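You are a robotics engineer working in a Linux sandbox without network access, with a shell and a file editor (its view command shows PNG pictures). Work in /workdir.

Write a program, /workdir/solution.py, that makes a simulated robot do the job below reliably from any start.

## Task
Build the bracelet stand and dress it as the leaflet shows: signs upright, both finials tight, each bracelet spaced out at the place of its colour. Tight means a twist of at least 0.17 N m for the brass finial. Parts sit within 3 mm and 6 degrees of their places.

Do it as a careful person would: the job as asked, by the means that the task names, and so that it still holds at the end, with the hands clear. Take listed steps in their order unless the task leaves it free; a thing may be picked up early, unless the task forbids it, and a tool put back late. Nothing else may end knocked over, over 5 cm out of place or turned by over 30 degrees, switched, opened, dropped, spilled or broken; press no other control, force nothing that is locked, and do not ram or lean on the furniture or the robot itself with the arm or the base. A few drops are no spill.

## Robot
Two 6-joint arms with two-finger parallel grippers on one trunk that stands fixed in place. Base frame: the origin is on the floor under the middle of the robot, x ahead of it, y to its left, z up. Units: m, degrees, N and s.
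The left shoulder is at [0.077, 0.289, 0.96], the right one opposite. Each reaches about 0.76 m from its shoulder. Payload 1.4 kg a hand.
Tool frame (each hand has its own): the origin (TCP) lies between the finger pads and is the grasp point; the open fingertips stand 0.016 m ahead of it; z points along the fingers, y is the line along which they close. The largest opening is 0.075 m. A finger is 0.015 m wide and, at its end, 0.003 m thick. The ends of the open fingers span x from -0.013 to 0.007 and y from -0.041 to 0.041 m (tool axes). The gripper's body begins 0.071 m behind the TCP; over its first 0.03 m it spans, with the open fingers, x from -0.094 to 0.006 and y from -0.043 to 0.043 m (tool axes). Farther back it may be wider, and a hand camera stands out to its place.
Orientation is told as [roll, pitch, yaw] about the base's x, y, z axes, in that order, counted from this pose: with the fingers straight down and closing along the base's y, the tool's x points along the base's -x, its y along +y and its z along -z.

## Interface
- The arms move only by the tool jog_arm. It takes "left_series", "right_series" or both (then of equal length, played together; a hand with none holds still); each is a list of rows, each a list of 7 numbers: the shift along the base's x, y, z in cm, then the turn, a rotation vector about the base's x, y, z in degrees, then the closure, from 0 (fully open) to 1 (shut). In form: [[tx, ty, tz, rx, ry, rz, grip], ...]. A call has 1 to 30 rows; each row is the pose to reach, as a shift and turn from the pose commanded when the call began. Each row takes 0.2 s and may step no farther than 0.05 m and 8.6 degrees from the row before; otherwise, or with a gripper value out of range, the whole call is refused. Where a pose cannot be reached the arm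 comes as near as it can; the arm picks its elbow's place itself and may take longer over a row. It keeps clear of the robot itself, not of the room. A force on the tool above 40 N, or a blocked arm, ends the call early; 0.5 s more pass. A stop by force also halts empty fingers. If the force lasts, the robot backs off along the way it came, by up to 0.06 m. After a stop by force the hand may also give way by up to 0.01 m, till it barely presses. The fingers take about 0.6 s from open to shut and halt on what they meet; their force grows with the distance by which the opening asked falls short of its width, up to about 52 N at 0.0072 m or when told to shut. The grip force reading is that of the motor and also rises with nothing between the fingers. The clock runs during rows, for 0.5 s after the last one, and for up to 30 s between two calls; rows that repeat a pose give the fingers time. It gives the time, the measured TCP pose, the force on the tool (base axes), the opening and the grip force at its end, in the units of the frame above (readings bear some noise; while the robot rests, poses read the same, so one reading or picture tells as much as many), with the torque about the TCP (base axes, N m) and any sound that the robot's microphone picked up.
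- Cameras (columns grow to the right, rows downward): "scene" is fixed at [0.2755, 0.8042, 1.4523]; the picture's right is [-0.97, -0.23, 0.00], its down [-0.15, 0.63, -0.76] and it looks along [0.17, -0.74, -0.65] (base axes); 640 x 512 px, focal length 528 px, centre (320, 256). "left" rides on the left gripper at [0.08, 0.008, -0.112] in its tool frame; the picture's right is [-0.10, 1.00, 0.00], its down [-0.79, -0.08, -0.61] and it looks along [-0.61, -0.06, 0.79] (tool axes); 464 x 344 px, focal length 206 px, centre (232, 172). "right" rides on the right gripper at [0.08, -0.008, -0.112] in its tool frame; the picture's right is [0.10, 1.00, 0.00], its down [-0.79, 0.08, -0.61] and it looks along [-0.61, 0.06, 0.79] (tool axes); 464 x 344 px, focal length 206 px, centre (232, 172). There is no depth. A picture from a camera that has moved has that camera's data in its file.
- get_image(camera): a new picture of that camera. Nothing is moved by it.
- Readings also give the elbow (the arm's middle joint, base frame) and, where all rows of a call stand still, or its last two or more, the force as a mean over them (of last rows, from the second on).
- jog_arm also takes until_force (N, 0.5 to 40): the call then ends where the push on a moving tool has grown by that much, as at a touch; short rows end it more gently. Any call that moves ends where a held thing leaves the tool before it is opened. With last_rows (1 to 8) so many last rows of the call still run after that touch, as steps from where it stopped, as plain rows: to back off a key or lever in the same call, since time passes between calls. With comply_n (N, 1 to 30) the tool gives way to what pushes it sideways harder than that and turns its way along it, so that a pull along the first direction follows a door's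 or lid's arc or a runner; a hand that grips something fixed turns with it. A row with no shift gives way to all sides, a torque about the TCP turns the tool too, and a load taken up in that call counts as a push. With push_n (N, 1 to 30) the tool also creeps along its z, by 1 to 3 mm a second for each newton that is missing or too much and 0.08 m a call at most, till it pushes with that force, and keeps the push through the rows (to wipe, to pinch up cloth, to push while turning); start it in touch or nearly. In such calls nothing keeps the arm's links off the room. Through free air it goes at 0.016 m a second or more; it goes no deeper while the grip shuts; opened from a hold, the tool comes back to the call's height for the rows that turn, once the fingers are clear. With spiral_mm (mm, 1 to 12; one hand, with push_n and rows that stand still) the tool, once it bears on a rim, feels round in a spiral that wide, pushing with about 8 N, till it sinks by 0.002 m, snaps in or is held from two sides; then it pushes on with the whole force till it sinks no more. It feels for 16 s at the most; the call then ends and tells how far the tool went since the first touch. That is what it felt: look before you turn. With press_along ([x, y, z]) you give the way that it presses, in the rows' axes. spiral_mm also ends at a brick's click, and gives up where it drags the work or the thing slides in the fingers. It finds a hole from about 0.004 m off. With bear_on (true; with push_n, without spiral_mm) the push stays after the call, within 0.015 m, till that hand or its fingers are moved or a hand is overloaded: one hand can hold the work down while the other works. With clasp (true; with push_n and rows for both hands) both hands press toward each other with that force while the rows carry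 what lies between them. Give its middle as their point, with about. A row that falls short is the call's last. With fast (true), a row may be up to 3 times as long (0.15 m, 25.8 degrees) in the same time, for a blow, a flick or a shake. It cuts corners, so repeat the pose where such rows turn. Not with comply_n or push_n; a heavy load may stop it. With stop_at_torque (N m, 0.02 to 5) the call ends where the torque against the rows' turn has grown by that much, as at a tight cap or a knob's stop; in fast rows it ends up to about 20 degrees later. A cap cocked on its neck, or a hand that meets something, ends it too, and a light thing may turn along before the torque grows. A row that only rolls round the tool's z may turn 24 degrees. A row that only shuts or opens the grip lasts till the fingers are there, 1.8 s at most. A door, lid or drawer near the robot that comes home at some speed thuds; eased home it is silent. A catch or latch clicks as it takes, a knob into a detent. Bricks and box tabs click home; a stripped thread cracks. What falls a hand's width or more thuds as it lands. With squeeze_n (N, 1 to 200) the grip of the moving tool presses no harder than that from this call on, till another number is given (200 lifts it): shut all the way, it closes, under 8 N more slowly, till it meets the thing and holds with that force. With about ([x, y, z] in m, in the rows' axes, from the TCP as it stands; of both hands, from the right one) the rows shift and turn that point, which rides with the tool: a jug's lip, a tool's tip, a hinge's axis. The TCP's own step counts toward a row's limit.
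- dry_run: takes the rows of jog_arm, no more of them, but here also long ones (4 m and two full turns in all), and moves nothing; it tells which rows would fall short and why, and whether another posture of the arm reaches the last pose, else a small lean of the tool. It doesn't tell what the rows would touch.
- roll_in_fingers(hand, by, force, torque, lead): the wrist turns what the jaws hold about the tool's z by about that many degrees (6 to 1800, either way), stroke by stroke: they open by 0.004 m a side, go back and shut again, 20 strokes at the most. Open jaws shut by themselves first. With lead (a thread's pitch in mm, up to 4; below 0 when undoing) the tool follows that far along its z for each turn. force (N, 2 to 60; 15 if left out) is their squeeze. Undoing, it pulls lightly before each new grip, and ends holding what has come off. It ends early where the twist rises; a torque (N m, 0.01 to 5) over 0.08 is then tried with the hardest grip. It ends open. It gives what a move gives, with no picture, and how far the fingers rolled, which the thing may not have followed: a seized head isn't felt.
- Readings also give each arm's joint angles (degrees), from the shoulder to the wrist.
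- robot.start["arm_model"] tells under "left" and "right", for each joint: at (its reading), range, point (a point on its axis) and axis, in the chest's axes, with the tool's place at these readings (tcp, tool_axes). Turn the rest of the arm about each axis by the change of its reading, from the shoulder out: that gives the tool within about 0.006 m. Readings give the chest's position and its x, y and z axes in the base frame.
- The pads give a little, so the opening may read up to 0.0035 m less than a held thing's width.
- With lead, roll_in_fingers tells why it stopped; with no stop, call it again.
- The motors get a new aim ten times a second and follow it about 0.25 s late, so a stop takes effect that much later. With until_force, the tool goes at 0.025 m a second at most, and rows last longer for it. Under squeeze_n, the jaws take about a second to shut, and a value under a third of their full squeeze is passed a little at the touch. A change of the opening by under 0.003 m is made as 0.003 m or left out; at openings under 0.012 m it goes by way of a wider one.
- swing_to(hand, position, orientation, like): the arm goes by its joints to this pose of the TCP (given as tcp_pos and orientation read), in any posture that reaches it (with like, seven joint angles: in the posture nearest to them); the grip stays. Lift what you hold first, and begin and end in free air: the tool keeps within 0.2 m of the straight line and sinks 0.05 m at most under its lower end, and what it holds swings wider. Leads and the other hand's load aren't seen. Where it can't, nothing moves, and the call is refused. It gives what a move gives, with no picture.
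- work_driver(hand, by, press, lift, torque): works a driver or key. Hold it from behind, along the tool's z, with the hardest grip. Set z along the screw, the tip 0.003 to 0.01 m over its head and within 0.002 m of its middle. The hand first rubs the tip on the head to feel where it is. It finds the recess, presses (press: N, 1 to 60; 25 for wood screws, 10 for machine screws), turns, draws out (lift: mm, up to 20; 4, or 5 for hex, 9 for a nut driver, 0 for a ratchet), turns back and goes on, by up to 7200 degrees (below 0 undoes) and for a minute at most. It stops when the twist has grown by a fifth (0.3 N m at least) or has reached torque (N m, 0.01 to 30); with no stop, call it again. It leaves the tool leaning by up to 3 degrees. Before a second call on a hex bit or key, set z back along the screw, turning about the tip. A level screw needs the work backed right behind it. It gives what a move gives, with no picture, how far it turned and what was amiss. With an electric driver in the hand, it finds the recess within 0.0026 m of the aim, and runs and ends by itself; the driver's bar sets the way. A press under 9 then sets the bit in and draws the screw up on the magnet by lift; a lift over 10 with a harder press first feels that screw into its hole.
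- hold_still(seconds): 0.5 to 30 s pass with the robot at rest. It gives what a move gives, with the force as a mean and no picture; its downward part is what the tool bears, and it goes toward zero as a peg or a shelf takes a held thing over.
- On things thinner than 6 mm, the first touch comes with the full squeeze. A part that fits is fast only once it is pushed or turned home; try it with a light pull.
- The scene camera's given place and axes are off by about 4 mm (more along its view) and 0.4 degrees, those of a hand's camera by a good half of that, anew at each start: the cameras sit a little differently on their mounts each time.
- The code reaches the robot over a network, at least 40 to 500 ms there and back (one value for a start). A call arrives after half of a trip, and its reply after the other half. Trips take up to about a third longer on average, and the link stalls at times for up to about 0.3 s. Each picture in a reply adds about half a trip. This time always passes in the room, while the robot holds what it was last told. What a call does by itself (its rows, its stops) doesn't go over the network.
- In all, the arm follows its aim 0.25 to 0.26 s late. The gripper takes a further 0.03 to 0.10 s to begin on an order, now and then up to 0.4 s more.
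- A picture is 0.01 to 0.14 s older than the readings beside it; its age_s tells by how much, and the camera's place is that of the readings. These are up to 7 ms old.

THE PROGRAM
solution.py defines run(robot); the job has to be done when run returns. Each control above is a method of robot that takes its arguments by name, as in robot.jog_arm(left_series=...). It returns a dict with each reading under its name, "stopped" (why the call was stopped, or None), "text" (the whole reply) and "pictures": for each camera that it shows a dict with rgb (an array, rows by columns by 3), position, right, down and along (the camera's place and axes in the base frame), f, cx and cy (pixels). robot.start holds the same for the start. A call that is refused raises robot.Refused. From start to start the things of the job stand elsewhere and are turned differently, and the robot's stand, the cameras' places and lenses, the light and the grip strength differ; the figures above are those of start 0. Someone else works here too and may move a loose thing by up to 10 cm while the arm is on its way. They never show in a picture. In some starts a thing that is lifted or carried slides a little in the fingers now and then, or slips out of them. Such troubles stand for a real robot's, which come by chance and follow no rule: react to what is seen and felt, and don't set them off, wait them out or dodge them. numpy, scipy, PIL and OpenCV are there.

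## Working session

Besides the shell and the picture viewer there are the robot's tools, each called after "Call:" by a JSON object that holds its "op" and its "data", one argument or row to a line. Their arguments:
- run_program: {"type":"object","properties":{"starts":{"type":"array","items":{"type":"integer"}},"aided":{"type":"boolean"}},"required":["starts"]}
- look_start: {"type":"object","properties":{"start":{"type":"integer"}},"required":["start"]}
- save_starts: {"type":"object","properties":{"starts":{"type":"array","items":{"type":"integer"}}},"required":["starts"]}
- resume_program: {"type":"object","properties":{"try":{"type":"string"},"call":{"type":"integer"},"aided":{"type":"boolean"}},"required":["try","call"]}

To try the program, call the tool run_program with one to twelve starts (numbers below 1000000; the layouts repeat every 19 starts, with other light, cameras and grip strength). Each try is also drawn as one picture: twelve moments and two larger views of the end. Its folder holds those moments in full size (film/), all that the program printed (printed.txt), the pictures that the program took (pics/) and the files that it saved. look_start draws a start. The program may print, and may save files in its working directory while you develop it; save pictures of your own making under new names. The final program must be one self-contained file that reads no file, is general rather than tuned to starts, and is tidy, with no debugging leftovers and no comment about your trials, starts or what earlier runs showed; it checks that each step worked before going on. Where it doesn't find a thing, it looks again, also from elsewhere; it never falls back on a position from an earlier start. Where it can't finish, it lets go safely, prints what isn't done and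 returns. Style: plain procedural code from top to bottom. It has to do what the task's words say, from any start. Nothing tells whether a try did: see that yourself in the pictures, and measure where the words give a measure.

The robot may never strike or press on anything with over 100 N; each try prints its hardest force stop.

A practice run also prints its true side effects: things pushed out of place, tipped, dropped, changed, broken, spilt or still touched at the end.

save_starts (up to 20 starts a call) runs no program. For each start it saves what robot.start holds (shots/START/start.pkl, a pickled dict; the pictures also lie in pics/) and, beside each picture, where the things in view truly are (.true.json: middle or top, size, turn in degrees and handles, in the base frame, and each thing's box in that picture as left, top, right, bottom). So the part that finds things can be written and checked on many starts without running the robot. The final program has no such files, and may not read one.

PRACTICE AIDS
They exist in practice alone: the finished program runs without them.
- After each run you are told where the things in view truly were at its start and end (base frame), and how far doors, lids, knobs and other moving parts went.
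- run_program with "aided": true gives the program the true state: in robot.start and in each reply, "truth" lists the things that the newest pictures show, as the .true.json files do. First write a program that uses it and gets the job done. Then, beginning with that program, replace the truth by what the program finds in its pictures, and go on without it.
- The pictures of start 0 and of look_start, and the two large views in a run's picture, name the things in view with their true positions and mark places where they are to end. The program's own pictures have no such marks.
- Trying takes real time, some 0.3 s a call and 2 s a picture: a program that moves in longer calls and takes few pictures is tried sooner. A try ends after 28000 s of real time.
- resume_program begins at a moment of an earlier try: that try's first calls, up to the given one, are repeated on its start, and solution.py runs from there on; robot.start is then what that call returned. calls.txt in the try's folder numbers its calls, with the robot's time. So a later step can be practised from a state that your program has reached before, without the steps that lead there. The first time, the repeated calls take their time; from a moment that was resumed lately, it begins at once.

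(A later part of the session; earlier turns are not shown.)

```bash
cd /workdir; ls; ls dev dev/src; wc -l dev/src/*; cat dev/build.sh
```

```text
__pycache__
dev
lst.py
pics
runs
shots
solution.py
start0
dev:
an2.py
an3.py
an4.py
an5.py
an6.py
an7.py
build.sh
cal1.py
cal2.py
cal3.py
cal4.py
colours.py
dbg1.py
dbg2.py
dbg2b.py
dbg3.py
dbg4.py
dbg5.py
dbg6.py
dbg7.py
det1.py
det2.py
dims.py
dr1.py
dr2.py
ed.py
ex1.py
ex10.py
ex11.py
ex12.py
ex13.py
ex14.py
ex15.py
ex16.py
ex17.py
ex18.py
ex2.py
ex4.py
ex5.py
ex6.py
ex7.py
ex8.py
ex9.py
exhead.py
exhead2.py
exhead3.py
fingers.py
fixw.py
fr.py
fr2.py
hooks.py
kin.py
lay.py
leaf.py
leaf2.py
leaf3.py
lib.py
look1.py
look2.py
mk.py
mkworlds.py
pl1.py
pl2.py
pl3.py
pl4.py
pl5.py
rc.py
sh1.py
src
tr.py
util.py
v1.py
worlds.pkl

dev/src:
p0_head.py
p1_arm.py
p2_shapes.py
p3_vision.py
p4_calib.py
p5_room.py
p6_move.py
p7_look.py
p8_plan.py
p9_carry.py
pa_base.py
pb_fit.py
pc_screw.py
pd_job.py
     5 dev/src/p0_head.py
   149 dev/src/p1_arm.py
   183 dev/src/p2_shapes.py
   399 dev/src/p3_vision.py
   139 dev/src/p4_calib.py
   107 dev/src/p5_room.py
   112 dev/src/p6_move.py
   221 dev/src/p7_look.py
   143 dev/src/p8_plan.py
   150 dev/src/p9_carry.py
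   119 dev/src/pa_base.py
   108 dev/src/pb_fit.py
    29 dev/src/pc_screw.py
    59 dev/src/pd_job.py
  1923 total
#!/bin/bash
# usage: build.sh [dev main file] [state pickle]  -> solution.py
cd /workdir
if [ -n "$1" ]; then
  echo "import os,sys; PRE=('numpy' in sys.modules,os.environ.get('OPENBLAS_NUM_THREADS'),os.environ.get('OMP_NUM_THREADS')); os.environ['OPENBLAS_NUM_THREADS']=os.environ['OMP_NUM_THREADS']='1'" > solution.py
  cat dev/src/p*.py dev/hooks.py dev/$1 >> solution.py
else cat dev/src/p*.py > solution.py; fi
python -m py_compile solution.py && wc -l solution.py
```

```bash
cd /workdir/dev; cat src/p0_head.py src/p1_arm.py src/p2_shapes.py
```

```text
import numpy as np
import cv2
from scipy.optimize import least_squares, linear_sum_assignment
from scipy.sparse.csgraph import dijkstra
from scipy.spatial.transform import Rotation
# ---------------------------------------------------------------- poses

def rot(turn):
    """Rotation matrix (or matrices) of a rotation vector in degrees."""
    return Rotation.from_rotvec(np.asarray(turn, float), degrees=True).as_matrix()


def turn_of(R):
    return Rotation.from_matrix(R[..., :3, :3]).as_rotvec(degrees=True)


def pose(R=np.eye(3), p=(0, 0, 0)):
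    R, p = np.asarray(R, float), np.asarray(p, float)
    T = np.zeros(np.broadcast_shapes(R.shape[:-2], p.shape[:-1]) + (4, 4))
    T[..., :3, :3], T[..., :3, 3], T[..., 3, 3] = R, p, 1
    return T


def shift(x=0.0, y=0.0, z=0.0):
    return pose(p=(x, y, z))


def spin(x=0.0, y=0.0, z=0.0):
    return pose(rot((x, y, z)))


def nudge(step):
    """The pose of a shift (mm) and a turn (degrees) given as six numbers."""
    return pose(rot(step[..., 3:]), step[..., :3] / 1000)


def inv(T):
    R = np.swapaxes(T[..., :3, :3], -1, -2)
    return pose(R, -np.einsum("...ij,...j->...i", R, T[..., :3, 3]))


def put(T, points):
    """Points (n, 3) carried by a pose, or by each of many poses."""
    return np.asarray(points, float) @ np.swapaxes(T[..., :3, :3], -1, -2) + T[..., None, :3, 3]


def moved(T, step):
    return pose(T[..., :3, :3], T[..., :3, 3] + step)


def turned(T, turn, about):
    R = rot(turn)
    return pose(R @ T[:3, :3], about + R @ (T[:3, 3] - about))


def blend(A, B, parts):
    """Poses at the given fractions of the straight way from A to B."""
    parts = np.asarray(parts, float)[:, None]
    return pose(rot(parts * turn_of(B @ inv(A))) @ A[:3, :3], A[:3, 3] + parts * (B[:3, 3] - A[:3, 3]))


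def gap(A, B):
    """Distance and angle between two poses."""
    return (np.linalg.norm(A[..., :3, 3] - B[..., :3, 3], axis=-1),
            np.linalg.norm(turn_of(A @ inv(B)), axis=-1))


def yaw_of(T):
    return np.degrees(np.arctan2(T[1, 0], T[0, 0]))


def wrap(angle, period=360.0):
    return (angle + period / 2) % period - period / 2


def unit(v):
    return v / np.maximum(np.linalg.norm(v, axis=-1, keepdims=True), 1e-12)


def downward(heading=0.0, tilt=0.0, lean=0.0):
    """Tool with the fingers down, tilted toward its heading and leant about its own x."""
    return spin(z=heading) @ spin(y=180 - tilt) @ spin(x=lean)


# ---------------------------------------------------------------- kinematics

SIDE = {"left": 1.0, "right": -1.0}
OTHER = {"left": "right", "right": "left"}
JOINT_RANGE = np.array([[-148, 173], [-88, 118], [2, 175], [-88, 88], [2, 178], [-118, 118]], float)
UPPER_ARM, FOREARM, FOREARM_BEND, WRIST = 0.264, 0.2522, 13.76, 0.074
HAND = np.array([0.044, 0.0, 0.1663])
FULL_OPEN = 0.075
CAMERA_MOUNT = {"left": pose(rot([-28.46, -31.36, 91.73]), [0.0795, 0.0079, -0.1127]),
                "right": pose(rot([-30.57, -27.70, 81.06]), [0.0795, -0.0081, -0.1118])}


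def shoulder(hand):
    return np.array([0.06, 0.3 * SIDE[hand], 0.96])


def about_axis(axis, angle):
    c, s = np.cos(np.radians(angle)), np.sin(np.radians(angle))
    i, j = (axis + 1) % 3, (axis + 2) % 3
    R = np.zeros(np.shape(angle) + (3, 3))
    R[..., axis, axis], R[..., i, i], R[..., j, j], R[..., i, j], R[..., j, i] = 1, c, c, -s, s
    return R


def chain(hand, q):
    """Elbow, wrist pitch joint, wrist frame and tool pose for joint angles (..., 6)."""
    s, q = SIDE[hand], np.moveaxis(np.asarray(q, float), -1, 0)
    R = about_axis(2, -s * q[0])
    elbow = shoulder(hand) + 0.02 * R[..., 0] + UPPER_ARM * (R @ about_axis(1, q[1]))[..., 2]
    knuckle = elbow + FOREARM * (R @ about_axis(1, q[1] + q[2] - FOREARM_BEND))[..., 2]
    R = R @ about_axis(1, q[1] + q[2] + q[3])
    wrist = pose(R, knuckle + WRIST * R[..., 2])
    R = R @ about_axis(0, -s * (q[4] - 90)) @ about_axis(2, -s * q[5])
    return elbow, knuckle, wrist, pose(R, wrist[..., :3, 3] + R @ HAND)


def forward(hand, q):
    return chain(hand, q)[3]


def inverse(hand, T):
    """Joint angles (elbow up) for tool poses; NaN where the arm is too short."""
    s = SIDE[hand]
    w = np.moveaxis(T[..., :3, 3] - T[..., :3, :3] @ HAND - shoulder(hand), -1, 0)
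    heading = np.degrees(np.arctan2(w[1], w[0]))
    A = about_axis(2, -heading) @ T[..., :3, :3]
    pitch = np.arctan2(A[..., 0, 2], A[..., 2, 2]) % (2 * np.pi)
    swing = np.degrees(np.arcsin(np.clip(-A[..., 1, 2], -1, 1)))
    roll = np.degrees(np.arctan2(A[..., 1, 0], A[..., 1, 1]))
    r, z = np.hypot(w[0], w[1]) - 0.02 - WRIST * np.sin(pitch), w[2] - WRIST * np.cos(pitch)
    c = (r * r + z * z - UPPER_ARM ** 2 - FOREARM ** 2) / (2 * UPPER_ARM * FOREARM)
    bend = np.where(np.abs(c) <= 1, np.arccos(np.clip(c, -1, 1)), np.nan)
    lean = np.degrees(np.arctan2(r, z) - np.arctan2(FOREARM * np.sin(bend), UPPER_ARM + FOREARM * np.cos(bend)))
    elbow = np.degrees(bend) + FOREARM_BEND
    return np.stack([-s * heading, lean, elbow, np.degrees(pitch) - lean - elbow, 90 - s * swing, -s * roll], -1)


def jacobian(hand, q):
    """Tool shift (m) and turn (rad) for each radian of each joint."""
    T = forward(hand, np.vstack([q, q + 0.01 * np.eye(6)]))
    return np.vstack([(T[1:, :3, 3] - T[0, :3, 3]).T, np.radians(turn_of(T[1:] @ inv(T[0]))).T]) / np.radians(0.01)


def weight_torque(hand, q):
    """Torque (N m) with which each joint holds the arm up."""
    steps = np.asarray(q)[..., None, :] + np.vstack([np.zeros(6), 0.01 * np.eye(6)])
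    elbow, knuckle, wrist, tool = chain(hand, steps)
    body = put(tool, [[-0.044, 0, -0.11]])[..., 0, 2]
    height = 1.22 * elbow[..., 2] + 0.72 * knuckle[..., 2] + 0.64 * wrist[..., 2, 3] + 0.6 * body
    return 9.81 * (height[..., 1:] - height[..., :1]) / np.radians(0.01)


# ---------------------------------------------------------------- shapes of the things (sizes in mm)

TABLE_Z = 0.74
# Materials: mean and spread of log red/green, log blue/green and log brightness, each relative to the table top.
MATERIALS = {
    "table": (0.01, -0.01, -0.15, 0.02, 0.035, 0.35),
    "walnut": (0.35, -0.21, -0.95, 0.045, 0.05, 0.35),
    "oak": (0.25, -0.35, -0.7, 0.06, 0.08, 0.4),
    "brass": (0.27, -0.68, -0.9, 0.08, 0.22, 0.4),
    "velvet": (-0.03, 0.16, -1.05, 0.03, 0.045, 0.4),
    "grey": (0.02, 0.05, -0.9, 0.03, 0.04, 0.4),
    "pale": (0.0, 0.02, -0.3, 0.03, 0.04, 0.35),
    "paper": (-0.01, 0.1, 0.0, 0.03, 0.05, 0.3),
    "black": (0.08, 0.0, -2.1, 0.11, 0.1, 0.5),
    "red": (1.0, 0.0, -1.2, 0.25, 0.08, 0.35),
    "laced": (0.14, -0.22, -0.6, 0.07, 0.1, 0.45),
}
MATERIAL = {name: k for k, name in enumerate(MATERIALS)}
AXES = np.eye(3)


def spaced(half, step):
    n = int(np.ceil(2 * half / step))
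    return (np.arange(n) + 0.5) * 2 * half / n - half


def block(size, centre, material, step=6):
    """A box as edge samples (point, direction, two face normals, outline only), skin samples, solid and opaque cores."""
    half, centre = np.array(size) / 2, np.array(centre, float)
    edges, skin = [], []
    for k in range(3):
        i, j = (k + 1) % 3, (k + 2) % 3
        for a in (-1, 1):
            for b in (-1, 1):
                corner = centre + a * half[i] * AXES[i] + b * half[j] * AXES[j]
                edges += [np.r_[corner + t * AXES[k], AXES[k], a * AXES[i], b * AXES[j], 0] for t in spaced(half[k], step)]
            skin += [np.r_[centre + a * half[k] * AXES[k] + u * AXES[i] + v * AXES[j], a * AXES[k], MATERIAL[material]]
                     for u in spaced(half[i], step) for v in spaced(half[j], step)]
    return {"edges": edges, "skin": skin, "solids": [(pose(p=centre), half, -1)], "cores": [(pose(p=centre), half)]}


def drum(radius, length, centre, axis, material, cap=None, wall=None, step=6):
    """The same for a cylinder along one axis, or for a tube with that wall."""
    centre, along = np.array(centre, float), AXES[axis]
    ray = lambda a: np.cos(a) * AXES[(axis + 1) % 3] + np.sin(a) * AXES[(axis + 2) % 3]
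    edges, skin = [], []
    for a in np.arange(32) * np.pi / 16:
        edges += [np.r_[centre + radius * ray(a) + t * along, along, ray(a - np.pi / 32), ray(a + np.pi / 32), 1]
                  for t in spaced(length / 2, 1.5 * step)]
    for r, out, paint in [(radius, 1, material)] + ([(radius - wall, -1, cap)] if wall else []):
        for a in spaced(np.pi, min(step / r, 0.4)):
            edges += [np.r_[centre + r * ray(a) + end * length / 2 * along, ray(a + np.pi / 2), end * along, out * ray(a), 0]
                      for end in (-1, 1)]
            skin += [np.r_[centre + r * ray(a) + t * along, out * ray(a), MATERIAL[paint]] for t in spaced(length / 2, step)]
    frame = lambda a, r: pose(np.array([ray(a), ray(a + np.pi / 2), along]).T, centre + r * ray(a))
    if wall:
        solid = (frame(0, 0), np.array([wall, wall, length]) / 2, radius - wall / 2)
        cores = [(frame(a, solid[2]), np.array([wall - 1, radius / 2, length]) / 2) for a in np.arange(12) * np.pi / 6]
    else:
        skin += [np.r_[centre + r * ray(a) + end * length / 2 * along, end * along, MATERIAL[cap or material]]
                 for end in (-1, 1) for r in spaced(radius / 2, step) + radius / 2 for a in spaced(np.pi, step / r)]
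        solid = (frame(0, 0), np.array([radius, radius, length / 2]), 0)
        cores = [(frame(a, 0), solid[1] * [0.69, 0.69, 1]) for a in (0, np.pi / 4)]
    return {"edges": edges, "skin": skin, "solids": [solid], "cores": cores}


def mouth(size, centre, up, material, step=4):
    """The rim of a rectangular hole in a level face, and what is seen in it."""
    half, centre, normal = np.array(size) / 2, np.array(centre, float), up * AXES[2]
    edges = [np.r_[centre + a * half[1 - k] * AXES[1 - k] + t * AXES[k], AXES[k], normal, normal, 0]
             for k in (0, 1) for a in (-1, 1) for t in spaced(half[k], step)]
    skin = [np.r_[centre + [u, v, 0], normal, MATERIAL[material]]
            for u in spaced(half[0], step) for v in spaced(half[1], step)] if material else []
    return {"edges": edges, "skin": skin, "solids": [], "cores": [], "holes": [(pose(p=centre), np.r_[half, 1], -1)]}


def patch(piece):
    """Only the colour of a piece."""
    return {**piece, "edges": [], "solids": [], "cores": []}


def distance_to(solids, points):
    """Signed distance from points to the nearest solid: a box, or a cylinder or tube with that middle radius."""
    frames, halves, middles = solids
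    local = put(inv(frames), points)
    across = np.abs(np.hypot(local[..., :1], local[..., 1:2]) - middles[:, None, None]) * [1, 0]
    over = np.abs(np.where(middles[:, None, None] < 0, local, np.concatenate([across, local[..., 2:]], -1))) - halves[:, None]
    return (np.linalg.norm(np.maximum(over, 0), axis=-1) + np.minimum(over.max(-1), 0)).min(0)


def stacked(rows):
    """Rows of a pose and sizes in mm as one array for each column, in m."""
    frames, *sizes = map(np.array, zip(*rows))
    return pose(frames[:, :3, :3], frames[:, :3, 3] / 1000), *[size / 1000 for size in sizes]


def shape(*pieces):
    """Join pieces; skin that lies in a hole or against another piece is dropped."""
    order, skin = np.random.default_rng(0).permutation, []
    for piece in pieces:
        others = [solid for other in pieces if other is not piece for solid in other["solids"] + other.get("holes", [])]
        own = np.reshape(piece["skin"], (-1, 7))
        skin += list(own[distance_to(stacked(others), own[:, :3] / 1000) > 0.0001] if others else own)
    edges, skin = order([row for piece in pieces for row in piece["edges"]]), order(skin)
    edges[:, :3] /= 1000
    skin[:, :3] /= 1000
    frames, cores = stacked([core for piece in pieces for core in piece["cores"]])
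    return {"edges": edges, "skin": skin, "frames": frames, "cores": cores - 0.0003,
            "solids": stacked([solid for piece in pieces for solid in piece["solids"]]),
            "radius": np.linalg.norm(edges[:, :3], axis=1).max()}


def finger_shape():
    """The outline of the open fingers as their camera sees it."""
    corners = np.array([[-41.6, 2, -23.3], [-26.2, 0.5, -8.1], [-9.7, 0.6, 14.9], [4.8, 0, 15], [4.8, 2.9, 15.4],
                        [4.8, 7.8, -11.6], [4.8, 15.1, -29.1], [4.8, 21.2, -43.8]]) + [0, 500 * FULL_OPEN, 0]
    edges = [np.r_[((a + b) / 2 + t * unit(b - a)) / 1000, unit(b - a), [0.6, 0, -0.8] * 2, 0]
             for line in (corners, corners * [1, -1, 1]) for a, b in zip(line, line[1:])
             for t in spaced(np.linalg.norm(b - a) / 2, 3)]
    return {"edges": np.array(edges), "frames": np.zeros((0, 4, 4)), "cores": np.zeros((0, 3))}


def post_shape(shaft):
    return shape(block((20, 20, shaft), (0, 0, shaft / 2), "oak"), block((14, 14, TENON), (0, 0, shaft + TENON / 2), "oak"),
                 drum(2.4, STUD, (0, 0, shaft + TENON + STUD / 2), 2, "brass", step=4))


def sign_shape(material):
    return shape(block((4, 54, 54), (0, 0, 0), material, 5))


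TENON, STUD, HUB = 44, 12, 46
SHAFT = {"short post": 71, "tall post": 156}
SOCKET_X = {"short post": -30, "tall post": 66}
SLOT_X, SLOT_Y = -86, {"cream sign": 64, "black sign": 0, "red sign": -64}
POCKET_X = (-72, -24, 24, 72)
SHAPES = {
    "base": shape(block((208, 204, 28), (0, 0, -14), "walnut", 8),
                  *[mouth((21, 21), (x, 0, 0), 1, "black") for x in SOCKET_X.values()],
                  *[mouth((5.2, 55.4), (SLOT_X, y, 0), 1, "black", 7) for y in SLOT_Y.values()]),
    "slab": shape(block((206, 206, 28), (0, 0, -14), "walnut", 8)),
    "bar": shape(block((36, HUB, HUB), (0, 0, 0), "oak"), *[mouth((15, 15), (0, 0, 23 * up), up, None) for up in (-1, 1)],
                 *[drum(22, 107, (71.5 * end, 0, 0), 0, "velvet", "brass", step=8) for end in (-1, 1)]),
    "short post": post_shape(SHAFT["short post"]),
    "tall post": post_shape(SHAFT["tall post"]),
    "collar": shape(*[block((40, 9, 9), (0, 15.5 * end, 0), "brass", 4) for end in (-1, 1)],
                    *[block((9, 40, 9), (15.5 * end, 0, 0), "brass", 4) for end in (-1, 1)]),
    "finial": shape(drum(12, 14.5, (0, 0, -3.75), 2, "brass", step=4), drum(8, 5, (0, 0, 6), 2, "brass", step=4)),
    "cream sign": sign_shape("pale"),
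    "black sign": sign_shape("black"),
    "red sign": sign_shape("red"),
    "bracelet": shape(drum(31.7, 19.5, (0, 0, 0), 0, "laced", "black", wall=2.4)),
    "tray": shape(block((210, 72, 16), (0, 0, 0), "grey", 8), *[mouth((26, 54), (x, 0, 8), 1, "grey", 8) for x in POCKET_X]),
    "rack": shape(block((104, 72, 22), (0, 0, 0), "pale")),
    "holder": shape(block((44, 94, 30), (0, 0, 0), "pale")),
    "leaflet": shape(block((3, 420, 310), (0, 0, 155), "paper", 50), patch(block((3.4, 420, 10), (0, 0, 6), "paper", 8)),
                     patch(block((3, 420, 20), (0, 0, -15), "table", 10)),
                     {**block((200, 430, 315), (103, 0, 157), "paper", 200), "edges": [], "skin": []}),
    "trunk": shape(block((370, 910, 36), (-20, 0, 839), "black", 50), block((90, 90, 900), (-100, 0, 1200), "black", 90)),
    "guard": shape(block((370, 910, 57), (-20, 0, 828.5), "black", 400)),
    "low clutter": shape(block((900, 1600, 75), (600, 0, 37), "table", 400)),
    "high clutter": shape(block((900, 1600, 75), (600, 0, 37), "table", 400), block((700, 1600, 215), (720, 0, 107), "table", 400),
                          block((300, 1600, 270), (870, 0, 135), "table", 400)),
    "fingers": finger_shape(),
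}
# The ways in which each kind lies on the table, and the turn after which it looks the same.
POST_RESTS = {"upright": (shift(z=0.006), 90), "lying": (shift(z=0.01) @ spin(y=90), 360)}
SIGN_RESTS = {"upright": (shift(z=0.033), 180), "lying": (shift(z=0.002) @ spin(y=90), 90)}
RESTS = {
    "base": {"upright": (shift(z=0.028), 360)},
    "slab": {"upright": (shift(z=0.028), 90)},
    "bar": {"upright": (shift(z=0.023), 180), "lying": (shift(z=0.023) @ spin(x=90), 180)},
    "short post": POST_RESTS, "tall post": POST_RESTS,
    "collar": {"upright": (shift(z=0.0045), 90)},
    "finial": {"upright": (shift(z=0.011), 1), "lying": (shift(z=0.012) @ spin(y=90), 360)},
    "cream sign": SIGN_RESTS, "black sign": SIGN_RESTS, "red sign": SIGN_RESTS,
    "bracelet": {"upright": (shift(z=0.035), 180), "lying": (shift(z=0.01) @ spin(y=90), 1)},
    "tray": {"upright": (shift(z=0.008), 180)},
    "leaflet": {"upright": (spin(y=31), 90)},
}
```

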